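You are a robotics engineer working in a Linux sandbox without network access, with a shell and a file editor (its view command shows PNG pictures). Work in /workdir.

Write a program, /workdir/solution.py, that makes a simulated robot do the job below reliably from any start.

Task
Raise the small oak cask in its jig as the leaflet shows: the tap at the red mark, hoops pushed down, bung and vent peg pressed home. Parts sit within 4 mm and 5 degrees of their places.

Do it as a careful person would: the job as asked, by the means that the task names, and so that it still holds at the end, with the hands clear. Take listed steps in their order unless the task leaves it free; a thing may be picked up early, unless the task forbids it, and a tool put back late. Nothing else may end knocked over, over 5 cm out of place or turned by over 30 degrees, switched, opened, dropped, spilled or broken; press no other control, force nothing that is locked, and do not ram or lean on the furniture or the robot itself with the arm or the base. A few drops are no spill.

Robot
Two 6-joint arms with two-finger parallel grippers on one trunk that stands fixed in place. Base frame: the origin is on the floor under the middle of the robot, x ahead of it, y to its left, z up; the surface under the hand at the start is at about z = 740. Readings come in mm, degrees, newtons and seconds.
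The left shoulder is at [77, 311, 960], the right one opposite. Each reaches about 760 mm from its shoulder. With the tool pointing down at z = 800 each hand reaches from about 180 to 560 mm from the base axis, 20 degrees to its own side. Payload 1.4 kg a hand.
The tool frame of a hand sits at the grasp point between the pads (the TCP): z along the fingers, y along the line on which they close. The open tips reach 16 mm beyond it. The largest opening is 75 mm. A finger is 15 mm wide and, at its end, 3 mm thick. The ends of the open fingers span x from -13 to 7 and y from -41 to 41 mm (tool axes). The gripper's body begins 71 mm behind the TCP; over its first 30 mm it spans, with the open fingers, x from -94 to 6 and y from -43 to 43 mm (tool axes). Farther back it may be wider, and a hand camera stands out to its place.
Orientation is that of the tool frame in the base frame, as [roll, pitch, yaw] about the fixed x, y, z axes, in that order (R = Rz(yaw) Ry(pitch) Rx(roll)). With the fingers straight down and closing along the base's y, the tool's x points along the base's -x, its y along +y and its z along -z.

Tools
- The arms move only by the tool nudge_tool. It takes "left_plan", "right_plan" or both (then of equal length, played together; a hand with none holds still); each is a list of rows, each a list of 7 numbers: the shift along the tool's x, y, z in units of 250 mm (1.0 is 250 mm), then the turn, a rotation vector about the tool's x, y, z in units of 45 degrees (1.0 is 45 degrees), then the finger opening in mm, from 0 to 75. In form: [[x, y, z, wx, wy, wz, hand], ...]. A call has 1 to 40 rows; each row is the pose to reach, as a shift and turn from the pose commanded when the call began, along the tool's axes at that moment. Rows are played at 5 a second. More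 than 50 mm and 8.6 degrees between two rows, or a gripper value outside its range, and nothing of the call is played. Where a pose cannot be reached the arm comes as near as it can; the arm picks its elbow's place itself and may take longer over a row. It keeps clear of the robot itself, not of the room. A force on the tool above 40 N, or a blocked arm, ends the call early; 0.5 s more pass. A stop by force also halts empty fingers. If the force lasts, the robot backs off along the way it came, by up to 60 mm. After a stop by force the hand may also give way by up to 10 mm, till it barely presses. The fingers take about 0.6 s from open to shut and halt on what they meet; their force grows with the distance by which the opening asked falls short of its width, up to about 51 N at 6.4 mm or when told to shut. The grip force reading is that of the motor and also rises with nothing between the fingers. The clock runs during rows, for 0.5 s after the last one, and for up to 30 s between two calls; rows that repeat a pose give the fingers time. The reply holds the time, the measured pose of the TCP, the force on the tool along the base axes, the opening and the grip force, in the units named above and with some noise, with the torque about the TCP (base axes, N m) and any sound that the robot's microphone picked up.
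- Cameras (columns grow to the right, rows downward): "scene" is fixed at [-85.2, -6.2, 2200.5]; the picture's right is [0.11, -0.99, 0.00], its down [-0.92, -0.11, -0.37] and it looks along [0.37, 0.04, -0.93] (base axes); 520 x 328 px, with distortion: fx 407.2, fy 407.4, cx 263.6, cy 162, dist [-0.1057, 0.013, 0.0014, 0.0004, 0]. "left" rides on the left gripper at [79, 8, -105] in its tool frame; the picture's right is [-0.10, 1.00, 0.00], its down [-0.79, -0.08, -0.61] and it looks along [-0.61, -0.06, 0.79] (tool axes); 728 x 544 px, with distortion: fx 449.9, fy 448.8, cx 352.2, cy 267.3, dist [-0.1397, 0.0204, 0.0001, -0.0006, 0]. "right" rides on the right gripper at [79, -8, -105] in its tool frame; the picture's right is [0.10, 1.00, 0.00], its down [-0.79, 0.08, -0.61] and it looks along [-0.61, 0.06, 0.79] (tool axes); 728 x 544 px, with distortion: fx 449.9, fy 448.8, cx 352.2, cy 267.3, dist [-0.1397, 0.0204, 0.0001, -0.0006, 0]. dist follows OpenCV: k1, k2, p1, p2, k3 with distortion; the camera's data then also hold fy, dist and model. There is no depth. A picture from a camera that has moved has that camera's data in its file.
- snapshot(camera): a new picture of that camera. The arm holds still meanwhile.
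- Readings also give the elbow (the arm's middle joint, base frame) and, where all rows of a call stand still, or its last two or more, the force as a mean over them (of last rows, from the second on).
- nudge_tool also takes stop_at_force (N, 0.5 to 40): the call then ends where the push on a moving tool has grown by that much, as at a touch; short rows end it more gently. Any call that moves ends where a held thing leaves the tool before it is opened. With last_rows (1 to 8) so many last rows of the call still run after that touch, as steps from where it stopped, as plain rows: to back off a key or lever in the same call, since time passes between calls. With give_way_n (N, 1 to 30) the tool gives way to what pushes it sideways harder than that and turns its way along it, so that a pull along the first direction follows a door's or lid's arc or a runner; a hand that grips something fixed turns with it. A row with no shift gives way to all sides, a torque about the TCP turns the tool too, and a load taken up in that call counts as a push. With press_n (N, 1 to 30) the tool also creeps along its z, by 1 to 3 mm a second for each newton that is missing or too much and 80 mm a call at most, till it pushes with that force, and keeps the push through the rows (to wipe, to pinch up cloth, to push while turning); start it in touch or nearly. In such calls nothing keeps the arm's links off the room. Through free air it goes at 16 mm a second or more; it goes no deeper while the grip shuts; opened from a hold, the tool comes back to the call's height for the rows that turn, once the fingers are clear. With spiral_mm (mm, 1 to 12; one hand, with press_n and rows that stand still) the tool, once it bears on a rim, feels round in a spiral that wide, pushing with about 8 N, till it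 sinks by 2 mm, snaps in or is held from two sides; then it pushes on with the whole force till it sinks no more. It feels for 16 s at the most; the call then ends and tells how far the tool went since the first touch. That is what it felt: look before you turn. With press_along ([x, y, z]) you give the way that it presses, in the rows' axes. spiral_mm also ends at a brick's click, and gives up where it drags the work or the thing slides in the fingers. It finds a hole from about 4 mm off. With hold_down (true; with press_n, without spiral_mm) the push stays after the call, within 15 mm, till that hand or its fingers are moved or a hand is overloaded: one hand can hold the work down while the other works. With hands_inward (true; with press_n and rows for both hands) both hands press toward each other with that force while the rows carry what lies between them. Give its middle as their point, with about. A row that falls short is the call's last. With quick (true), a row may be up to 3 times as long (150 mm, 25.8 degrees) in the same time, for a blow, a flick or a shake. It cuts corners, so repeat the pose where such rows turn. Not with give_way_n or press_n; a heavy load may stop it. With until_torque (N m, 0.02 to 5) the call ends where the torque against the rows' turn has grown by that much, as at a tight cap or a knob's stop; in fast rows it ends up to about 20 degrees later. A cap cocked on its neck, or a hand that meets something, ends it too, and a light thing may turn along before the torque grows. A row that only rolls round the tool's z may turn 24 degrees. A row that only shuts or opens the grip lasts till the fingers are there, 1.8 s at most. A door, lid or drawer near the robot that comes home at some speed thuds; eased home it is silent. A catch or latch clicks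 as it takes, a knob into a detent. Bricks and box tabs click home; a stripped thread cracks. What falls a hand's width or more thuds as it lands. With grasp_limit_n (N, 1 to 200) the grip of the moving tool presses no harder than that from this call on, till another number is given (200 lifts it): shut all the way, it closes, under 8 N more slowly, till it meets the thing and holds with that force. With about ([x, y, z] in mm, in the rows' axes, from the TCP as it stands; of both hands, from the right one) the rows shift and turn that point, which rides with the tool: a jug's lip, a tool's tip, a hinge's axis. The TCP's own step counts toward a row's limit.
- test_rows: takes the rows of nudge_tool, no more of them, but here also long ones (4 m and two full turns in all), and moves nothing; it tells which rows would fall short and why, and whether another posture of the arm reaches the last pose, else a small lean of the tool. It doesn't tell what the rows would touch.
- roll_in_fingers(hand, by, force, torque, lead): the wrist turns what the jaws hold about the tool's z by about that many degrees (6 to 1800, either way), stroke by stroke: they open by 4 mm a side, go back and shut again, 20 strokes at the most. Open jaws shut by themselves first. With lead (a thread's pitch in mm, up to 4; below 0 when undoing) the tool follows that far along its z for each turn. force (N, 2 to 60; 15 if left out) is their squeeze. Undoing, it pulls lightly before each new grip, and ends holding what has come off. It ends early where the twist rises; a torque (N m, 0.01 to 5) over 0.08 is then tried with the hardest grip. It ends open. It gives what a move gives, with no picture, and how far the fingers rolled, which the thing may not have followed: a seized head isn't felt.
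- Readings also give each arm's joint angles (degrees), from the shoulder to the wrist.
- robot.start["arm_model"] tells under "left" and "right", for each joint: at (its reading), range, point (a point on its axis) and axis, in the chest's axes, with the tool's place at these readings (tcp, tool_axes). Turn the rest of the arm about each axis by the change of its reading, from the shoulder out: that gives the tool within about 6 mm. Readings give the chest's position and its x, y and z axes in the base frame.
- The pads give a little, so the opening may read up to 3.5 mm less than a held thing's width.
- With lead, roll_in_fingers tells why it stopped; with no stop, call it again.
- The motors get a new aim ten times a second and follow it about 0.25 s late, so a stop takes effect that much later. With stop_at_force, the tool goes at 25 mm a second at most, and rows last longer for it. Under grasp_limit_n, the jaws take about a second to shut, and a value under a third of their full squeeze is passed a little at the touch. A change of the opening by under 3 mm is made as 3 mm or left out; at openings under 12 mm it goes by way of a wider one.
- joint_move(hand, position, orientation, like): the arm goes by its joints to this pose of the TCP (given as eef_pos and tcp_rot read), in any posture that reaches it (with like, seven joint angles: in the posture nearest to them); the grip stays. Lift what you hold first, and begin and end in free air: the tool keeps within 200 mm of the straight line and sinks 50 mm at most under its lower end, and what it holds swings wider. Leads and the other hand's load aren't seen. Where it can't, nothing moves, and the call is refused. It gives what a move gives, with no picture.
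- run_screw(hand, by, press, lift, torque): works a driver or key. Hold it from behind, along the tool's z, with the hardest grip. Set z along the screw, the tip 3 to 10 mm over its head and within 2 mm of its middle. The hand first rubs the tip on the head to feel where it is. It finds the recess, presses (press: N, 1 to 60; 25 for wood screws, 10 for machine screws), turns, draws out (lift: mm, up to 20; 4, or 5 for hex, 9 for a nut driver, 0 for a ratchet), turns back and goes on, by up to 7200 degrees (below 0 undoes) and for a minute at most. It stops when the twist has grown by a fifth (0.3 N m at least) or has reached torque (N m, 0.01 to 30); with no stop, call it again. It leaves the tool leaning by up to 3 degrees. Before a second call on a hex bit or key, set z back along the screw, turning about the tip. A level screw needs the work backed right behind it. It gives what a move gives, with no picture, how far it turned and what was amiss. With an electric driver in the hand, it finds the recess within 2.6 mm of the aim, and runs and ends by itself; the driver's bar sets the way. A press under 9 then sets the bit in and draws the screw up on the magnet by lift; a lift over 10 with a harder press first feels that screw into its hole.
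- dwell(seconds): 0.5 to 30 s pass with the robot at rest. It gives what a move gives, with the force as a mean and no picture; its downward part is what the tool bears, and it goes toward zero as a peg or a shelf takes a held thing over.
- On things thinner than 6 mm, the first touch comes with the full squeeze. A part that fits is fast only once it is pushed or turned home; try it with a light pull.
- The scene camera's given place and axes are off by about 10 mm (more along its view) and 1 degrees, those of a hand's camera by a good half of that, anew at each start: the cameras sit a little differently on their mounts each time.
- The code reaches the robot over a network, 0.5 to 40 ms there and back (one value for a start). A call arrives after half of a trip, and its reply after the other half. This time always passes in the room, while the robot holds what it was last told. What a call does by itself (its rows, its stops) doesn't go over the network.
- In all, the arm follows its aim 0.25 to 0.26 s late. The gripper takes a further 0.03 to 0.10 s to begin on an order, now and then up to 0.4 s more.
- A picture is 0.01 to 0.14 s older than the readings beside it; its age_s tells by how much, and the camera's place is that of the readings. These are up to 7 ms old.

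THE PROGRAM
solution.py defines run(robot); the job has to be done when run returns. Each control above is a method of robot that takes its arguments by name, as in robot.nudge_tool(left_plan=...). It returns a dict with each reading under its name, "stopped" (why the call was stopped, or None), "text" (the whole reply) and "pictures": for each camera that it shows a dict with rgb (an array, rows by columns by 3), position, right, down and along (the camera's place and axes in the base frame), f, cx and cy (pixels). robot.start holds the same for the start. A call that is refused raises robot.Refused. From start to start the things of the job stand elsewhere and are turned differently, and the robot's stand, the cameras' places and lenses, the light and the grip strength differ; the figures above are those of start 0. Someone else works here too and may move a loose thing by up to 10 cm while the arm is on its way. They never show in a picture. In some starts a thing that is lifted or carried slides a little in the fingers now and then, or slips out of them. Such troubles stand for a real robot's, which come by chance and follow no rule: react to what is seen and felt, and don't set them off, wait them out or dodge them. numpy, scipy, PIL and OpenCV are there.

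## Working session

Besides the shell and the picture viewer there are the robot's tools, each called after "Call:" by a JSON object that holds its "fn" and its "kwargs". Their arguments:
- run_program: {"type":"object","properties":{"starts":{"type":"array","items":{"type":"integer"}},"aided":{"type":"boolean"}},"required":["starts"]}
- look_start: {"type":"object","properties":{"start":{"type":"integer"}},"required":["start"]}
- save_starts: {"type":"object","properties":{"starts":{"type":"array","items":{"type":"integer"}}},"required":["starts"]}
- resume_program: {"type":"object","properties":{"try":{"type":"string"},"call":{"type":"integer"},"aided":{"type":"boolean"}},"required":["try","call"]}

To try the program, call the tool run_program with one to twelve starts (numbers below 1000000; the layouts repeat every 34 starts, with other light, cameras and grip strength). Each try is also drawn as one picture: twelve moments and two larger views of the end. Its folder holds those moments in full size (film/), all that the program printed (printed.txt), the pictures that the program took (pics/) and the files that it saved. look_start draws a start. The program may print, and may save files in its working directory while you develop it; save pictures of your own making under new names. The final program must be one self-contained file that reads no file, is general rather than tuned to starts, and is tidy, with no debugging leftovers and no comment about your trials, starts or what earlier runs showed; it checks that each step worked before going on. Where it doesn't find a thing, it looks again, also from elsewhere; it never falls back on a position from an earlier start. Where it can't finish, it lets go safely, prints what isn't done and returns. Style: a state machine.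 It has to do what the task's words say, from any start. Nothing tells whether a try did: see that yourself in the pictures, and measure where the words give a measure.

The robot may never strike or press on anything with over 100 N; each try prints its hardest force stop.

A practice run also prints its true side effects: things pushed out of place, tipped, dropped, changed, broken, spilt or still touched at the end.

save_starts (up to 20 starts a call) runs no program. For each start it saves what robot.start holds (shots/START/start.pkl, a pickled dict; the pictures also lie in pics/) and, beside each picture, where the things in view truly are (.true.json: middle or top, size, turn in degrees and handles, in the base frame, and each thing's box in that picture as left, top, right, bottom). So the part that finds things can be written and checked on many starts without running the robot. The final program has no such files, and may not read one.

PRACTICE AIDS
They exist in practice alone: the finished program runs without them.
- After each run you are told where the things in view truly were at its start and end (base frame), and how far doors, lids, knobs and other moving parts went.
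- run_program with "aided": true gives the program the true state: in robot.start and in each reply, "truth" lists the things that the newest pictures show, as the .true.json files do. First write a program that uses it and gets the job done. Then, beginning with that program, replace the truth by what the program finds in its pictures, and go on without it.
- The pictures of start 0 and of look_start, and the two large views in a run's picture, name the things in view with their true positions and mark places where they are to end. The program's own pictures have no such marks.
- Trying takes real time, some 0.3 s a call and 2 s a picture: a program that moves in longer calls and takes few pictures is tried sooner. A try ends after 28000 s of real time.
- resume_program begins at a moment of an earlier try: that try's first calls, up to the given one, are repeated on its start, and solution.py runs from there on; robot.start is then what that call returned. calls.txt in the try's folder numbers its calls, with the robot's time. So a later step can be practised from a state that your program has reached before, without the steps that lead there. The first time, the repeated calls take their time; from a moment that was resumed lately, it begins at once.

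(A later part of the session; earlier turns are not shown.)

```bash
cd /workdir/dev; cat src/50_arm.py src/60_cell.py
```

```text
# ---------------------------------------------------------------- motion

class NoWay(Trouble):
    """No free path was found."""


class LostGrip(Trouble):
    """The held thing has left the fingers."""


@lru_cache(60)
def hand_spheres(width):
    """Rows of x, y, z and radius that cover the gripper and its camera in the tool frame."""
    rows = []
    for z, count in ((15, 3), (10, 4), (4, 5), (-3, 5), (-10, 6), (-19, 6), (-31, 5), (-45, 5), (-58, 6)):
        thick, back = [np.interp(-z, -line[:, 2], line[:, k]) for line, k in ((FINGER_FRONT, 1), (FINGER_BACK, 0))]
        radius = max(thick, 2.6) / 2
        rows += [(x, side * (width / 2 + radius), z, radius)
                 for x in np.linspace(7 - radius, back + radius, count) for side in (1, -1)]
    rows += [(x, y, -75, 16) for x in np.linspace(-83, -5, 5) for y in (-32, -11, 11, 32)]
    rows += [(-76, 0, -95, 26), (-44, 0, -108, 38), (-44, 0, -140, 38), (-85, 0, -166, 42), (82, 0, -109, 27)]
    return np.array(rows + [(x, 0, -113, 15) for x in (0, 18, 36, 54)], float)


def fence(x0, x1, y0, y1, z0, z1):
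    return Body("fence", Shape().box(x0, x1, y0, y1, z0, z1, "unknown", False), np.eye(4))


class Arm:
    """One arm: its state, its paths through the room, and their execution against the joints' friction."""

    LEVER = np.array([8.0, 8.0, 6.0, 4.5, 3.5, 2.0])
    STIFFNESS = np.array([80.0, 80.0, 80.0, 10.0, 10.0, 10.0])
    FOLDED = np.array([-25.0, 112.0, 55.0, 0.0, 0.0])
    FRICTION = np.array([0.27, 1.1, 0.5, 0.42, 0.47, 0.35])

    def __init__(self, cell, hand):
        self.cell, self.hand = cell, hand
        self.kinematics = Kinematics(cell.robot.start, hand)
        self.calibration = Calibration(self.kinematics, hand)
        self.local = np.eye(4)
        self.held, self.grip = None, None
        self.read(cell.robot.start)
        self.command, self.opening = self.q.copy(), 75.0
        self.sag = np.array([0.0, 0.0, -0.35, 0.1, 0.0, 0.0])
        self.in_step, self.free, self.settled = True, True, 0

    # state

    def read(self, reply):
        R = Rotation.from_euler("xyz", reply[self.hand + "_tcp_rot"], degrees=True).as_matrix()
        self.q = self.kinematics.solve(pose(R, reply[self.hand + "_eef_pos"]))[0]
        self.width = reply[self.hand + "_width"]
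        self.force = np.array(reply[self.hand + "_wrist_force"], float)
        self.carry()

    def carry(self):
        if self.held:
            self.held.pose = self.tool() @ self.grip

    def tool(self, q=None):
        return self.local @ self.calibration.tool(self.q if q is None else q)

    def solve(self, T):
        return self.calibration.solve(inv(self.local) @ T)

    @contextmanager
    def unbiased(self):
        """Sets aside the correction that holds only near the present posture."""
        kept, self.local = self.local, np.eye(4)
        try:
            yield
        finally:
            self.local = kept

    def take(self, body):
        self.held, self.grip = body, None if body is None else inv(self.tool()) @ body.pose

    def bodies(self):
        """The hand and the limbs as things that can hide others from a camera."""
        joints = self.kinematics.forward(self.q)[1]
        limbs, corners = Shape(), 38 * np.array([(1, 1, 0), (1, -1, 0), (-1, 0, 1), (-1, 0, -1)])
        for a, b in zip(joints[1:4], joints[2:5]):
            limbs.block(np.r_[a + corners, b + corners], "unknown", False)
        return [Body("hand", hand_shape(round(self.width, 1)), self.tool()), Body("arm", limbs, np.eye(4))]

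    # clearance

    def spheres(self, q, width=None):
        """Centres and radii of spheres that cover the hand and the arm from the elbow on."""
        rows = hand_spheres(round(max(self.width, self.opening) if width is None else width, 1))
        joints = self.kinematics.forward(q)[1]
        share = np.linspace(0, 1, 7)[:, None]
        fore = joints[..., 2:3, :] + share * (joints[..., 3:4, :] - joints[..., 2:3, :])
        upper = joints[..., 1:2, :] + share[4:6] * (joints[..., 2:3, :] - joints[..., 1:2, :])
        points = np.concatenate([apply(self.tool(q), rows[:, :3]), joints[..., 4:5, :], fore, upper], -2)
        return points, np.r_[rows[:, 3], 42, np.full(9, 46.0)]

    def laden(self, q, width=None):
        """The same spheres, and more for the held thing."""
        points, radii = self.spheres(q, width)
        if not self.held:
            return points, radii
        skin = self.held.shape.skin()
        return np.concatenate([points, apply(self.tool(q) @ self.grip, skin)], -2), np.r_[radii, np.ones(len(skin))]

    def gaps(self, q, width=None, skip=(), loaded=True):
        """Least distance of the arm and its load from everything else, for each posture."""
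        spheres, other = (self.laden if loaded else self.spheres)(q, width), self.cell.other(self)
        gap = self.cell.gaps(*spheres, (self.held, *skip))
        return gap if other in skip else np.minimum(gap, apart(spheres, other.spheres(other.q)) - 25)

    # paths

    def steps(self, a, b, size=12.0):
        count = int((np.abs(b - a) * self.LEVER).sum() / 1.5 / size) + 1
        return a + (b - a) * np.arange(1, count + 1)[:, None] / count

    def climb(self, q, spare, rng):
        """Postures that lead step by step from q up into open space and back toward the shoulder."""
        home, chain, gap = np.r_[q[0], self.FOLDED], [], self.gaps(q[None])[0]
        for _ in range(24):
            trials = q + unit(rng.normal(size=(48, 6)) * [1, 1, 1, 1, 0.6, 0.4]) * np.clip(1.5 * gap, 10, 45) / self.LEVER
            gaps, (points, radii) = self.gaps(trials), self.laden(trials)
            low = (points[..., 2] - radii).min(-1)
            merit = np.minimum(gaps, 30) + 0.6 * np.minimum(low, 950) - 0.3 * norm((trials - home) * self.LEVER)
            best = np.argmax(merit + 10 * np.minimum(spare(trials, gaps), 1))
            q, gap = trials[best], gaps[best]
            chain.append(q)
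            if low[best] > 950 and gap > 30:
                break
        return chain + [home]

    def route(self, goal, margin=18.0):
        """Corner postures of a free way to the goal, from a lazily checked road map."""
        ends = np.array([self.q, goal])
        end_gaps, end_points = self.gaps(ends), self.tool(ends)[:, :3, 3]
        least_room = min(3, self.kinematics.room(ends).min() - 0.1)

        def spare(q, gaps):
            away = norm(self.tool(q)[:, None, :3, 3] - end_points)
            need = np.minimum(margin, (end_gaps + 0.12 * away - 2).min(1))
            return np.minimum(gaps - need, 5 * (self.kinematics.room(q) - least_room))

        def free(a, b):
            q = self.steps(a, b)
            return all((spare(part, self.gaps(part)) >= 0).all() for part in (q[::5], q))

        if free(*ends):
            return [goal]
        rng, nodes, checked = np.random.default_rng(0), ends, {}
        for _ in range(3):
            nodes = np.concatenate([nodes, *(self.climb(end, spare, rng) for end in ends)])
            cost = norm((nodes[:, None] - nodes) * self.LEVER) ** 1.1 + 25
            for (i, j), good in checked.items():
                cost[i, j] = cost[j, i] = cost[i, j] * good
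            for _ in range(120):
                before, chain = dijkstra(cost, indices=1, return_predecessors=True)[1], [0]
                while chain[-1] != 1 and before[0] >= 0:
                    chain.append(before[chain[-1]])
                for i, j in zip(chain, chain[1:]):
                    if (i, j) not in checked:
                        checked[i, j] = free(nodes[i], nodes[j])
                    if not checked[i, j]:
                        cost[i, j] = cost[j, i] = 0
                        break
                else:
                    if before[0] < 0:
                        break
                    return list(nodes[chain[1:]])
        raise NoWay(f"no free way for the {self.hand} arm")

    def travel(self, goal, margin=18.0, opening=None):
        """Goes to a posture round all that is known, slower where it passes close."""
        fine, last = [], self.q
        if opening is not None:
            self.opening = opening
        for corner in self.route(goal, margin):
            part = self.steps(last, corner, 4.0)
            stride = np.clip(ndimage.minimum_filter1d(self.gaps(part), 9) / 4.5, 2, 9)
            mark = np.floor(np.cumsum(1 / stride))
            fine += list(part[:-1][np.diff(mark) > 0]) + [corner]
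            last = corner
        self.play(np.array(fine))

    def straight(self, T, step=8.0):
        """Postures along the straight way of the tool to T."""
        way = untwist(inv(self.tool()) @ T)
        q, room = self.solve(between(self.tool(), T, int(max(norm(way[:3]), 3 * norm(way[3:])) / step) + 1))
        if room.min() < min(1.5, self.kinematics.room(self.q) - 0.5):
            raise Trouble(f"the {self.hand} arm cannot follow a straight way")
        return q

    def slide(self, T, step=8.0):
        self.play(self.straight(T, step))

    # execution

    def send(self, commands, opening=None, **options):
        """Plays commanded postures as rows."""
        if opening is not None:
            self.opening = float(np.clip(opening, 0, 75))
        limits = self.kinematics.limits + [0.3, -0.3]
        queue, last = [], self.command
        for q in np.clip(commands, limits[:, 0], limits[:, 1]):
            way = untwist(inv(self.kinematics.tool(last)) @ self.kinematics.tool(q))
            count = int(max(norm(way[:3]) / 44, norm(way[3:]) / 7.5)) + 1
            queue += list(last + (q - last) * np.arange(1, count + 1)[:, None] / count)
            last = q
        for first in range(0, len(queue), 40):
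            part = np.array(queue[first:first + 40])
            ways = untwist(inv(self.kinematics.tool(self.command)) @ self.kinematics.tool(part)) / np.repeat([250, 45], 3)
            self.command = part[-1]
            self.nudge(np.c_[ways, np.full(len(part), self.opening)].tolist(), **options)

    def nudge(self, rows, **options):
        reply = self.cell.note(self.cell.robot.nudge_tool(**{self.hand + "_plan": rows}, **options))
        if reply["stopped"]:
            self.command, self.in_step = self.q.copy(), False
            raise Trouble(f"the {self.hand} arm was stopped: {reply['stopped']}")

    def play(self, postures):
        """Moves through postures, leading each joint by as much as its friction holds it back."""
        change = np.diff(np.r_[[self.q], postures], axis=0)
        commands = postures + self.sag + 0.85 * self.FRICTION * np.clip(change / 0.1, -1, 1)
        self.free, self.settled = True, 0
        self.send([*commands, commands[-1], postures[-1] + self.sag])

    def ease(self, T, step=4.0, force=None, point=(0, 0, 0), fade=8, tremor=1.8):
        """Goes straight to T with a tremor that frees the joints of their friction and then dies away.

        With a force (N), a point given in the tool frame comes to push on what it meets.
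        """
        aims = self.straight(T, step) + self.sag
        if not self.free:
            aims += np.linspace(1, 0, len(aims) + 1)[1:, None] * (self.command - self.sag - self.q)
        if force is not None:
            aims = np.r_[aims, aims[-1] + np.linspace(0, 1, 4)[1:, None] * self.deflection(force, point)]
        aims = np.r_[aims, np.tile(aims[-1], (fade + 1, 1))]
        sizes = np.r_[np.full(len(aims) - fade - 1, tremor), np.linspace(tremor, 0.6, fade), 0]
        self.free = force is None
        self.send(aims + (sizes * (-1) ** np.arange(len(sizes)))[:, None] * self.FRICTION * [1, 1, -1, 1, 1, 1])

    def settle(self, T, within=1.0, point=(0, 0, 0), tries=3):
        """Eases to T through free air until a point given in the tool frame is where T has it."""
        for _ in range(tries):
            self.ease(T)
            if self.in_step:
                self.sag = self.sag + np.clip(self.command - self.q - self.sag, -0.8, 0.8) / (self.settled + 2)
                self.settled += 1
            else:
                self.command, self.in_step = self.q + self.sag, True
            error = apply(self.tool(), point) - apply(T, point)
            if norm(error * [1, 1, 0.5]) < within:
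                break
        return error

    def set_opening(self, opening):
        self.send([self.command] * 2, opening)

    def shut(self, width):
        """Closes the fingers in small steps on a thing of about that width."""
        rows = [[0.0] * 6 + [max(float(w), 0.0)] for w in (*np.arange(self.opening - 4.5, width - 5, -4.5), 0, 0)]
        self.opening = 0.0
        self.nudge(rows)

    def deflection(self, force, point):
        """How far the joints' commands must lead for a point (tool frame) to push with a force (N)."""
        tool, joints, axes = self.kinematics.forward(self.q)
        return np.degrees(np.cross(axes, apply(tool, point) - joints) @ force / 1000 / self.STIFFNESS)


def apart(first, second):
    """Least distance between sets of spheres (many postures of the first) and one other set."""
    (a, ra), (b, rb) = first, second
    keep_a, keep_b = [(r > 12.5) | (np.arange(len(r)) % 6 == 0) for r in (ra, rb)]
    d = cdist(a[..., keep_a, :].reshape(-1, 3), b[keep_b]) - rb[keep_b]
    return (d.min(1).reshape(a.shape[:-2] + (-1,)) - ra[keep_a]).min(-1)


class Cell:
    """The two arms, their cameras, and what is known of the things on the table."""

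    def __init__(self, robot):
        self.robot = robot
        self.bodies = {}
        self.jig_free = True
        self.unseen = fence(150, 900, -700, 800, 700, 912)
        self.leaflet = Body("leaflet", Shape().box(0, 200, -170, 430, -20, 330, "unknown", False), on_table(738, 0) @ turn(1, 14))
        self.fences = [self.unseen, self.leaflet, fence(-300, 135, -600, 600, 0, 905), fence(-300, 70, -135, 135, 0, 1700),
                       fence(0, 1200, -1200, -575, 0, 930)]
        self.arms = {hand: Arm(self, hand) for hand in HANDS}

    def other(self, arm):
        return self.arms[HANDS[arm.hand == "left"]]

    def add(self, name, shape, at):
        self.bodies[name] = Body(name, shape, at)
        return self.bodies[name]

    def staves(self):
        return [body for body in self.bodies.values() if body.shape in (STAVE, TAP_STAVE)]

    def group(self, stand):
        """A stand and all that sits in it."""
        return [body for body in self.bodies.values() if stand is not None and stand in (body, body.stand)]

    @contextmanager
    def without(self, *bodies):
        """Leaves bodies out of the known things for a while."""
        kept = self.bodies
        self.bodies = {name: body for name, body in kept.items() if body not in bodies}
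        try:
            yield
        finally:
            self.bodies = kept

    def note(self, reply):
        for arm in self.arms.values():
            arm.read(reply)
        return reply

    def gaps(self, points, radii, skip=()):
        """Least distance of each set of spheres from the table and the things on it."""
        flat, sizes = points.reshape(-1, 3), np.broadcast_to(radii, points.shape[:-1]).ravel()
        gap = np.minimum(flat[:, 2] - sizes - TABLE, 80)
        for body in [*self.bodies.values(), *self.fences]:
            if body not in skip:
                box = apply(body.pose, body.shape.corners)
                near = np.flatnonzero(((flat > box.min(0) - 90) & (flat < box.max(0) + 90)).all(1))
                if len(near):
                    gap[near] = np.minimum(gap[near], body.shape.distance(apply(inv(body.pose), flat[near]), sizes[near]))
        return gap.reshape(points.shape[:-1]).min(-1)

    # looking

    def view_of(self, arm, picture):
        view = View(picture, arm.tool() @ arm.calibration.mount(), arm.hand)
        view.q, view.fingers = arm.q.copy(), hand_shape(round(arm.width, 1))
        view.blockers = self.other(arm).bodies()
        view.cover(self.own_hand(view))
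        return view

    def look(self, arm):
        self.note(self.robot.dwell(seconds=0.5))
        return self.view_of(arm, self.robot.snapshot(camera=arm.hand)["pictures"][arm.hand])

    def own_hand(self, view):
        return Body("hand", view.fingers, view.pose @ inv(self.arms[view.hand].calibration.mount()))

    def scene(self, view):
        return [*self.bodies.values(), *view.blockers, self.own_hand(view), self.leaflet]

    def renew(self, views):
        """Gives earlier views the camera poses of the present calibration."""
        for view in views:
            calibration = self.arms[view.hand].calibration
            view.pose = calibration.tool(view.q) @ calibration.mount()

    def viewpoints(self, arm, target, distance, elevation, count=6000, row=140):
        """Free postures from which the arm's camera has the target near the given row of its picture."""
        rng = np.random.default_rng(len(self.bodies))
        azimuth = heading(target - arm.kinematics.base) + rng.uniform(-110, 110, count)
        cameras = (shift(*target) @ turn(2, azimuth) @ turn(1, 90 + rng.uniform(*elevation, count))
                   @ shift(0, 0, -rng.uniform(*distance, count)) @ turn(2, rng.uniform(-180, 180, count))
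                   @ turn(0, -np.degrees(np.arctan((267 - row) / 450))))
        q, room = arm.solve(cameras @ inv(arm.calibration.mount()))
        q = q[room > 7][:300]
        return q[arm.gaps(q, skip=[self.other(arm)]) > 22] if len(q) else q

    def visible(self, arm, q, points, skip):
        """For each posture and point, whether the arm's camera would see the point."""
        mount = arm.calibration.mount()
        cameras = arm.tool(q) @ mount
        seen = apply(inv(cameras), points)
        x, y = seen[..., 0] / seen[..., 2], seen[..., 1] / seen[..., 2]
        shown = (seen[..., 2] > 60) & (np.abs(x) < 0.78) & (y > -0.58) & (y < 0.33)
        shown &= np.isinf(hand_shape(round(arm.opening)).cast(mount[:3, 3], unit(seen).reshape(-1, 3) @ mount[:3, :3].T)[0]).reshape(x.shape)
        tall = [body for body in self.bodies.values() if body not in skip and body.shape.half[2] > 20] + self.other(arm).bodies()
        for k, point in enumerate(points):
            shown[:, k] &= cast(tall, point, unit(cameras[:, :3, 3] - point))[0] > norm(seen[:, k])
        return shown

    def park(self, arm):
        """Takes the arm out of the other's way, to its own side."""
        side = 1 if arm.hand == "left" else -1
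        arm.local = np.eye(4)
        arm.travel(np.r_[18.0 * side, arm.FOLDED], opening=None if arm.held else 75)

    # calibration

    def sight_fingers(self, view):
        calibration = self.arms[view.hand].calibration
        hand, kept = self.own_hand(view), view.pose
        view.pose = hand.pose @ calibration.nominal
        loose = Loose(view, 1.3 * calibration.SIGMA[6:12])
        result = fit([view], [hand], lambda view: [hand, *self.bodies.values()], [loose], [loose])[hand]
        if result.share > 0.6:
            calibration.mounts.append((inv(hand.pose) @ view.pose, weight_of(loose.covariance, [0.2] * 3 + [0.1] * 3)))
        view.pose = kept

    def sight_jig(self, view):
        """Finds the jig in a view without trusting the camera's pose; returns where it appears to stand."""
        calibration = self.arms[view.hand].calibration
        known = self.bodies.get("jig")
        middle, reach = (known.pose[:2, 3], (70, 70)) if known else ((560, 50), (330, 420))
        yaws = heading(known.pose[:, 0]) + np.arange(-9, 10, 3) if known else np.arange(-180, 180, 6)
        for at, _ in candidates([view], JIG, yaws, middle, reach, 1, step=2.5 if known else 4.0):
            jig = Body("jig", JIG, at)
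            sight = apply(inv(at), view.pose[:3, 3])
            line = turn(2, heading(sight)) @ turn(1, np.degrees(np.arccos(unit(sight)[2])))
            loose = Loose(jig, [5, 5, 18, 3, 3, 3], shift(0, 0, 14) @ line)
            others = [body for body in self.bodies.values() if body is not known]
            fit([view], [jig], lambda view: [jig, self.own_hand(view), *view.blockers, *others], [loose], [loose])
            kept, loose = view.pose, Loose(view, [12, 12, 12, 3, 3, 3])
            result = fit([view], [jig], lambda view: [jig, self.own_hand(view), *view.blockers, *others], [loose])[jig]
            seen, view.pose = inv(jig.pose) @ view.pose, kept
            if result.share > 0.7 and result.faint > 0.45 and result.count > 40:
                calibration.sightings.append((view.q, seen, weight_of(loose.covariance, [0.5] * 3 + [0.08] * 3)))
                return at
        return None

    def calibrate(self, arm, distance, count):
        """Looks at the jig from postures that differ as much as they can from those used so far."""
        jig, views = self.bodies["jig"], []
        options = self.viewpoints(arm, jig.pose[:3, 3] + 20 * UP, distance, (40, 88))
        options = options[arm.gaps(options) > 22]
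        options = options[self.visible(arm, options, apply(jig.pose, JIG.skin()[:24]), [jig]).mean(1) > 0.75]
        chosen, spread = [], np.array([0.5, 1, 1, 1.3, 1.3, 0.6])
        used = [q for q, _, _ in arm.calibration.sightings] or [arm.q]
        while len(chosen) < min(count, len(options)):
            chosen.append(options[cdist(options * spread, np.array(used + chosen) * spread).min(1).argmax()])
        while chosen:
            arm.travel(chosen.pop(int(np.argmin(norm((chosen - arm.q) * arm.LEVER)))), 25)
            views.append(self.look(arm))
            if len(arm.calibration.mounts) < 5:
                self.sight_fingers(views[-1])
            self.sight_jig(views[-1])
            jig.pose = arm.calibration.update(jig.pose, np.array([30, 30, 5]) * self.jig_free)
        return views
```

```bash
cd /workdir/dev; cat src/65_find.py src/67_survey.py src/70_grasp.py src/75_plan.py
```

```text
# ---------------------------------------------------------------- finding things

WHOLE_TABLE = (540.0, 40.0), (330.0, 600.0)


def refine(cell, views, body, sigma, riders=(), pivot=np.eye(4)):
    """Fits a body, with all that rides on it, to the three views that show it best. Returns how well it fits."""
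    group = [body, *riders]
    points = apply(body.pose, body.shape.skin())

    def scene(view):
        return [other for other in cell.scene(view) if other not in group] + group

    def merit(view, shown):
        return -shown / norm(view.pose[:3, 3] - body.pose[:3, 3])

    views = sorted(views, key=lambda view: merit(view, view.shows(points)[1].mean()))[:6]
    if len(views) > 3:
        views = sorted(views, key=lambda view: merit(view, expect(view, body, scene(view)).firm.sum()))[:3]
    loose = Loose(body, sigma, pivot, riders)
    cameras = [Loose(view, [1.5, 1.5, 1.5, 0.3, 0.3, 0.3]) for view in views] if len(views) > 1 else []
    results = fit(views, group, scene, [loose, *cameras], [loose])
    for camera in cameras:
        camera.set(np.zeros(6))
    result = results[body]
    result.riders = [results[rider].share for rider in riders]
    return result


def seen(result, least=0.62):
    return result.share > least and result.count > 10


def vacant(cell, body, skip=()):
    """Whether a body is clear of all that is known."""
    points = apply(body.pose, body.shape.skin())
    return all(other.shape.distance(apply(inv(other.pose), points), np.zeros(len(points))).min() > -4
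               and norm(other.pose[:3, 3] - body.pose[:3, 3]) > 15
               for other in cell.bodies.values() if other is not body and other not in skip)


def find_rack(cell, views, name, region=WHOLE_TABLE):
    """Adds a rack that is not known yet, and the staves that stand in it."""
    for at, _ in candidates(views, RACK, np.arange(-180, 0, 4), *region, 12, step=4.0):
        if not vacant(cell, Body(name, RACK, at)):
            continue
        trials = []
        for flip in (0, 180):
            rack = Body(name, RACK, at @ shift(*RACK.middle[:2], 0) @ turn(2, flip) @ shift(*-RACK.middle[:2], 0))
            staves = [Body(f"{name} stave {k}", STAVE, rack.pose @ socket, rack) for k, socket in enumerate(SOCKETS)]
            result = refine(cell, views, rack, [6, 6, 0.5, 0.3, 0.3, 2.5], staves)
            trials.append((result.share + np.mean(result.riders), result, rack, staves))
        _, result, rack, staves = max(trials, key=lambda trial: trial[0])
        if seen(result) and np.median(result.riders) > 0.4:
            cell.bodies.update({body.name: body for body in (rack, *staves)})
            return True
    return False


def find_tap(cell, views):
    """Marks the stave that shows brass on its round face."""
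    def brass(stave):
        spots = apply(stave.pose, np.stack(grid([74, 82], [-3, 3], [40, 46]), -1))
        facing = [view for view in views if apply(inv(stave.pose), view.pose[:3, 3])[0] > 90]
        shown = [(view, *view.shows(spots)) for view in facing]
        return np.mean([view.chance([KIND["brass"]], pixels[None]).mean() for view, pixels, ok in shown if ok.all()] or [0])

    stave = max(cell.staves(), key=brass, default=None)
    if stave is None or brass(stave) < 0.25:
        return False
    stave.shape = TAP_STAVE
    return True


def find_flat(cell, views, name, shape, region=WHOLE_TABLE):
    """Adds a hoop or a lid that lies on the table, or moves it to where it lies now."""
    with cell.without(cell.bodies.get(name)):
        for at, _ in candidates(views, shape, [0], *region, 6):
            trial = Body(name, shape, at)
            if vacant(cell, trial) and identify(cell, views, trial):
                break
        else:
            return False
    cell.bodies.setdefault(name, trial).pose = trial.pose
    return True


def identify(cell, views, body):
    """Fits a flat part near its supposed pose. The two lids differ only in their inner edges."""
    result = refine(cell, views, body, [6, 6, 0.5, 0.3, 0.3, 12 * (body.shape is BOTTOM)])
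    if body.shape is BOTTOM and seen(result):
        turned = [Body(body.name, BOTTOM, body.pose @ turn(2, 36 * k)) for k in range(5)]
        fits = [(refine(cell, views, each, [0.7, 0.7, 0.3, 0.2, 0.2, 1]), each.pose) for each in turned]
        result, body.pose = max(fits, key=lambda pair: pair[0].faint)
    return seen(result) and (result.faint > 0.62 or body.shape not in (BOTTOM, HEAD))


def find_tray(cell, views, region=WHOLE_TABLE):
    """Adds the tray with the bung and the vent peg in it."""
    for spot, _ in candidates(views, BUNG, [0], *region, 3, z=TRAY_SEATS["bung"][2, 3]):
        for at, _ in candidates(views, TRAY, np.arange(-180, 0, 10), spot[:2, 3], (45, 45), 2):
            yaw = heading(at[:, 0]) + 180 * (apply(inv(at), spot[:3, 3])[0] > 0)
            tray = Body("tray", TRAY, spot @ turn(2, yaw) @ inv(TRAY_SEATS["bung"]))
            riders = [Body(name, shape, tray.pose @ TRAY_SEATS[name], tray) for name, shape in (("bung", BUNG), ("peg", PEG))]
            result = refine(cell, views, tray, [4, 4, 0.5, 0.3, 0.3, 10], riders)
            if seen(result) and result.riders[0] > 0.5:
                cell.bodies.update({body.name: body for body in (tray, *riders)})
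                return True
    return False


def find_leaflet(cell, views):
    """Puts the leaflet's fence at the near edge of the wide white patch beyond the jig."""
    x, y = np.arange(cell.bodies["jig"].pose[0, 3] + 110, 1000, 4), np.arange(-450, 650, 10)
    white = ndimage.binary_opening(mosaic(views, x, y, 0, [KIND["unknown"]])[0][0] > 0.4, np.ones((3, 8)))
    wide = np.flatnonzero(white.sum(1) > 18)
    if len(wide):
        span = y[white[wide[0]:wide[0] + 5].any(0)]
        cell.leaflet.shape = Shape().box(0, 200, span[0] - 15, span[-1] + 15, -20, 330, "unknown", False)
        cell.leaflet.pose = on_table(x[wide[0]] - 6, 0) @ turn(1, 12)


FLAT_PARTS = {"first iron hoop": IRON, "second iron hoop": IRON, "copper hoop": COPPER, "bottom": BOTTOM, "head": HEAD}
SWEEPS = [{"left": [(430, 400), (660, 420), (660, 120), (500, 90)], "right": [(440, -380), (660, -250), (400, -130), (600, -30)]},
          {"left": [(350, 250), (550, 520), (750, 450), (700, 250), (720, 30)],
           "right": [(330, 0), (350, -300), (520, -470), (720, -330), (700, -100)]}]


def look_down(cell, arm, spot, distance=(300, 420)):
    """A picture of a spot on the table from as steeply above as the arm can get; None if it cannot."""
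    target = np.r_[spot[:2], TABLE + 10]
    arm.local = np.eye(4)
    options = cell.viewpoints(arm, target, distance, (35, 88))
    options = options[arm.gaps(options) > 20] if len(options) else options
    if not len(options):
        return None
    steep = unit((arm.tool(options) @ arm.calibration.mount())[:, :3, 3] - target)[:, 2]
    clear = cell.visible(arm, options, target + ring(35, 0, 6), []).mean(1)
    arm.travel(options[np.argmax(steep + clear - np.abs(options[:, 4:]).sum(1) / 300)], 25, 75)
    return cell.look(arm)


def find_all(cell, views):
    """Adds what is not known yet, and returns the names of what is still missing."""
    cell.renew(views)
    missing = [name for name in ("first rack", "second rack") if name not in cell.bodies and not find_rack(cell, views, name)]
    if not any(stave.shape is TAP_STAVE for stave in cell.staves()) and not find_tap(cell, views):
        missing.append("tap stave")
    missing += [name for name, shape in FLAT_PARTS.items() if name not in cell.bodies and not find_flat(cell, views, name, shape)]
    if "tray" not in cell.bodies and not find_tray(cell, views):
        missing.append("tray")
    return missing


def survey(cell):
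    """Sweeps the table with both hand cameras, calibrates the arms on the jig and finds all parts."""
    views = [cell.view_of(arm, cell.robot.start["pictures"][arm.hand]) for arm in cell.arms.values()]
    for view in views:
        cell.sight_fingers(view)
        cell.arms[view.hand].calibration.update(np.eye(4), np.zeros(3))
    for arm in sorted(cell.arms.values(), key=lambda arm: -arm.tool()[2, 3]):
        cell.park(arm)
    missing = ["jig"]
    for sweep in SWEEPS:
        for arm in cell.arms.values():
            views += filter(None, (look_down(cell, arm, spot) for spot in sweep[arm.hand]))
            if "jig" not in cell.bodies:
                at = next((at for at in map(cell.sight_jig, views[:-5:-1]) if at is not None), None)
                if at is not None:
                    cell.add("jig", JIG, at)
            if "jig" in cell.bodies and len(arm.calibration.sightings) < 4:
                views += cell.calibrate(arm, (280, 380), 6 if cell.jig_free else 4)
                cell.jig_free = False
            cell.park(arm)
        missing = find_all(cell, views) if "jig" in cell.bodies else missing
        if not missing:
            find_leaflet(cell, views)
            cell.fences.remove(cell.unseen)
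            return
    raise Trouble("not found: " + ", ".join(missing))


# ---------------------------------------------------------------- choosing grasps

class Pinch:
    """The ways to pinch a part: at spots on its top whose y is the closing line, leaning about that line.

    With a skew the fingers come down turned by so many degrees, and their squeeze turns the part square to them.
    """

    def __init__(self, spots, width, depth, clearance, lift, skews=(0,), cost=0.0):
        self.width, self.depth, self.lift = width, depth, lift
        skew, flip, lean = grid(skews, [0, 180], np.arange(-20, 71, 5))
        ahead = 3.5 * np.clip(lean / 30, -1, 1)
        tools = (shift(0, 0, (5.1 - np.abs(ahead)) * np.abs(np.sin(np.radians(lean))) - depth)
                 @ turn(2, flip) @ DOWN @ turn(1, -lean) @ shift(-1.2 - ahead, 0, -15.8))
        spots = spots.reshape(-1, 1, 4, 4)
        self.poses, self.holds = [(spots @ each).reshape(-1, 4, 4) for each in (turn(2, skew) @ tools, tools)]
        self.costs = np.resize((lean / 35) ** 2 + (skew / 35) ** 2, len(self.poses)) + cost
        self.opening = width + 2 * clearance


AROUND = turn(2, np.arange(0, 360, 10))
PINCHES = {
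    IRON: Pinch(AROUND @ shift(0, 63.7, 20), 2, 10, 11, 30),
    COPPER: Pinch(AROUND @ shift(0, 68.5, 16), 2, 9, 11, 30),
    BOTTOM: Pinch(shift([-20, 0, 20], 0, 22), 16, 10.5, 20, 30, np.arange(-60, 61, 10)),
    HEAD: Pinch(AROUND[:18] @ shift(0, 0, 21), 37.5, 10, 10, 30),
    BUNG: Pinch(AROUND[:18] @ shift(0, 0, 28), 29, 10, 9, 30),
    PEG: Pinch(AROUND[:18] @ shift(0, 0, 36.5), 12, 13, 9, 30),
}
BY_FACES = Pinch(shift(57.6, 0, 150) @ turn(2, 90), 9.6, 18, 10, 34)
BY_SIDES = Pinch(shift(59.3, 0, 150), 38, 16, 8, 34, cost=1.0)
BY_TIP = Pinch(shift(59.3, 0, 150), 38, 10, 8, 34, cost=5.0)
STAVE_PINCHES = BY_FACES, BY_SIDES, BY_TIP
RELEASE = 8.0


def raised(T, lift):
    """A pose moved up by a height, or along a vector."""
    return shift(*(lift if np.ndim(lift) else lift * UP)) @ T


def strain(arm, tools, lift):
    """Postures for tool poses and for the same poses lifted, and a cost that grows toward the joints' limits."""
    q, room = arm.calibration.solve(np.stack([tools, raised(tools, lift)]))
    room = np.minimum(room, (q[..., 2] - 12) / 3).min(0)
    return q, np.where(room > 3.5, 7 / np.maximum(room, 1), np.inf)


def nearness(gap, least):
    return np.where(gap > least, 2 / np.maximum(gap, 0.5), np.inf)


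def rate(arm, tools, width, lift, skip=(), least=1.5):
    """What each tool pose costs an arm that comes from above; endless where it cannot be taken."""
    q, cost = strain(arm, tools, lift)
    able = np.isfinite(cost)
    if able.any():
        with arm.unbiased():
            gap = arm.gaps(q[:, able], width, (*skip, arm.cell.other(arm)), loaded=False).min(0)
        cost[able] += nearness(gap, least)
    return cost


def cheapest(arm, body, pinch, holds, costs, targets):
    """The least total cost over holds and targets, with the index of each."""
    tools = targets[:, None] @ holds
    bound = strain(arm, tools, pinch.lift)[1] + costs
    order = np.argsort(bound, axis=None)[:np.isfinite(bound).sum()]
    for first in range(0, len(order), 200):
        target, hold = np.unravel_index(order[first:first + 200], bound.shape)
        total = costs[hold] + rate(arm, tools[target, hold], pinch.width + RELEASE, pinch.lift, [body], 0.3)
        if np.isfinite(total).any():
            return total.min(), hold[total.argmin()], target[total.argmin()]
    return np.inf, None, None


def plan_move(cell, body, pinch, targets, hands=HANDS):
    """The cheapest arm, grasp and target for moving a body; None if there is none."""
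    moves = []
    for arm in (cell.arms[hand] for hand in hands):
        costs = rate(arm, body.pose @ pinch.poses, pinch.opening, pinch.lift) + pinch.costs
        able = np.flatnonzero(np.isfinite(costs))
        cost, hold, target = cheapest(arm, body, pinch, pinch.holds[able], costs[able], targets)
        if np.isfinite(cost):
            moves.append(SimpleNamespace(arm=arm, body=body, pinch=pinch, grasp=pinch.poses[able[hold]],
                                         hold=pinch.holds[able[hold]], target=targets[target], cost=cost))
    return min(moves, key=lambda move: move.cost, default=None)


# ---------------------------------------------------------------- the order of the staves

SLOTS = shift(0, 0, 15) @ turn(2, 180 + 36 * np.arange(10))
FOOT = np.array([57.6, 0.0, 0.0])


def approach(before, after):
    """From where, in a slot's frame, a stave comes in past the neighbours that are there."""
    return np.array([(4, 9, 22)[int(before) + int(after)], 8 * (int(before) - int(after)), 30.0])


def slot_of(cell, stave):
    """The slot in which a stave stands, or None."""
    jig = cell.bodies["jig"]
    if stave.stand is not jig or stave not in cell.staves():
        return None
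    return int(norm(apply(jig.pose @ SLOTS, [FOOT])[:, 0] - apply(stave.pose, FOOT)).argmin())


def way_in(cell, slot):
    filled = [slot_of(cell, stave) for stave in cell.staves()]
    return approach((slot - 1) % 10 in filled, (slot + 1) % 10 in filled)


class StavePlanner:
    """Finds in which order, and by which arm and grasp, the staves can be brought to their slots.

    Places are the ten slots and the spots of the staves outside. The cask is taken apart in thought, by a
    beam search; a slot out of direct reach is served by way of a free one, where the grasp is changed.
    """

    def __init__(self, cell):
        standing = {slot_of(cell, stave): stave for stave in cell.staves()}
        slots = cell.bodies["jig"].pose @ SLOTS
        self.places = [standing.get(k) or Body("slot", STAVE, slots[k]) for k in range(10)]
        self.places += [stave for stave in cell.staves() if stave not in self.places]
        self.now = np.array([place.name != "slot" for place in self.places])
        self.ways = [(arm, pinch, k) for arm in cell.arms.values() for pinch in STAVE_PINCHES for k in range(len(pinch.poses))]
        with cell.without(*self.places):
            tables = [self.tables(arm, pinch) for arm in cell.arms.values() for pinch in STAVE_PINCHES]
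        self.take, self.put, self.close, self.take_past, self.put_past = map(np.concatenate, zip(*tables))

    def tables(self, arm, pinch):
        """Costs by grasp and place: of taking, putting and closing a gap, and of doing so past each other place."""
        count = len(self.places)
        take, put, close = np.full((3, len(pinch.poses), count), np.inf)
        past = np.zeros((2, len(pinch.poses), count, count))
        for k, place in enumerate(self.places):
            tools, slot = place.pose @ pinch.poses, k < 10
            lift = place.pose[:3, :3] @ approach(0, 0) if slot else pinch.lift * UP
            take[:, k] = rate(arm, tools, pinch.opening, lift) + pinch.costs
            if slot:
                put[:, k] = take[:, k] - pinch.costs
                close[:, k] = strain(arm, tools, place.pose[:3, :3] @ approach(1, 1))[1] + 3
            able = np.isfinite(take[:, k])
            for table, width, least in zip(past, (pinch.opening, pinch.width + RELEASE), (1.5, 0.3)) if able.any() else ():
                with arm.unbiased():
                    points, radii = arm.spheres(strain(arm, tools[able], lift)[0], width)
                for j, other in enumerate(self.places):
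                    if norm(other.pose[:2, 3] - place.pose[:2, 3]) < 350 and (j != k or pinch is not BY_FACES):
                        local = apply(inv(other.pose), points)
                        gap = other.shape.distance(local.reshape(-1, 3), np.resize(radii, local.size // 3))
                        table[able, k, j] = nearness(gap.reshape(local.shape[:-1]).min((0, 2)), least)
        own = np.diagonal(past, axis1=2, axis2=3).copy()
        past[:, :, range(count), range(count)] = 0
        return take + own[0], put + own[1], close, past[0], past[1]

    def undo(self, state, movable, sources):
        """The moves that can have led to a state of the places, each as (cost, way, from, to)."""
        ends, moves = np.flatnonzero(state[:10] & movable[:10]), []
        starts = np.flatnonzero(~state & sources)
        if len(ends) and len(starts):
            closing = state[(ends - 1) % 10] & state[(ends + 1) % 10]
            put = self.put[:, ends] + self.put_past[:, ends][..., state].max(-1) + np.where(closing, self.close[:, ends], 0)
            beside = np.where(state, self.take_past[:, starts], 0)
            for i, end in enumerate(ends):
                cost = put[:, i:i + 1] + self.take[:, starts] + np.delete(beside, end, -1).max(-1) + 4
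                moves += [(least, way, start, end) for least, way, start in zip(cost.min(0), cost.argmin(0), starts)
                          if np.isfinite(least)]
        return moves

    def first_move(self):
        """The first move of the best plan: for the tap stave until it stands at the mark, then for all the rest."""
        tap = np.array([place.shape is TAP_STAVE for place in self.places])
        slot = np.arange(len(tap)) < 10
        if tap[0]:
            fixed, goal = tap, slot
        else:
            fixed = self.now & ~tap
            goal = fixed | (np.arange(len(tap)) == 0)
        beam, known, best = [(0.0, goal, None)], {goal.tobytes()}, (np.inf, None)
        for _ in range((self.now & ~fixed & ~slot).sum() + 7):
            found = {}
            for spent, state, _ in beam:
                for cost, *move in self.undo(state, ~fixed, (slot | self.now) & ~fixed):
                    earlier = state.copy()
                    earlier[move[1:]] = True, False
                    key = earlier.tobytes()
                    if (earlier == self.now).all():
                        best = min(best, (spent + cost, move), key=lambda pair: pair[0])
                    elif key not in known and spent + cost < found.get(key, best)[0]:
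                        found[key] = spent + cost, earlier, move
            beam = sorted(found.values(), key=lambda item: item[0] + 12 * (self.now & ~item[1]).sum())[:150]
            known.update(state.tobytes() for _, state, _ in beam)
        if best[1] is None:
            raise Trouble("the staves cannot all be brought to their slots")
        way, start, end = best[1]
        arm, pinch, k = self.ways[way]
        return SimpleNamespace(arm=arm, body=self.places[start], pinch=pinch, grasp=pinch.poses[k], hold=pinch.holds[k],
                               slot=int(end), cost=best[0])
```

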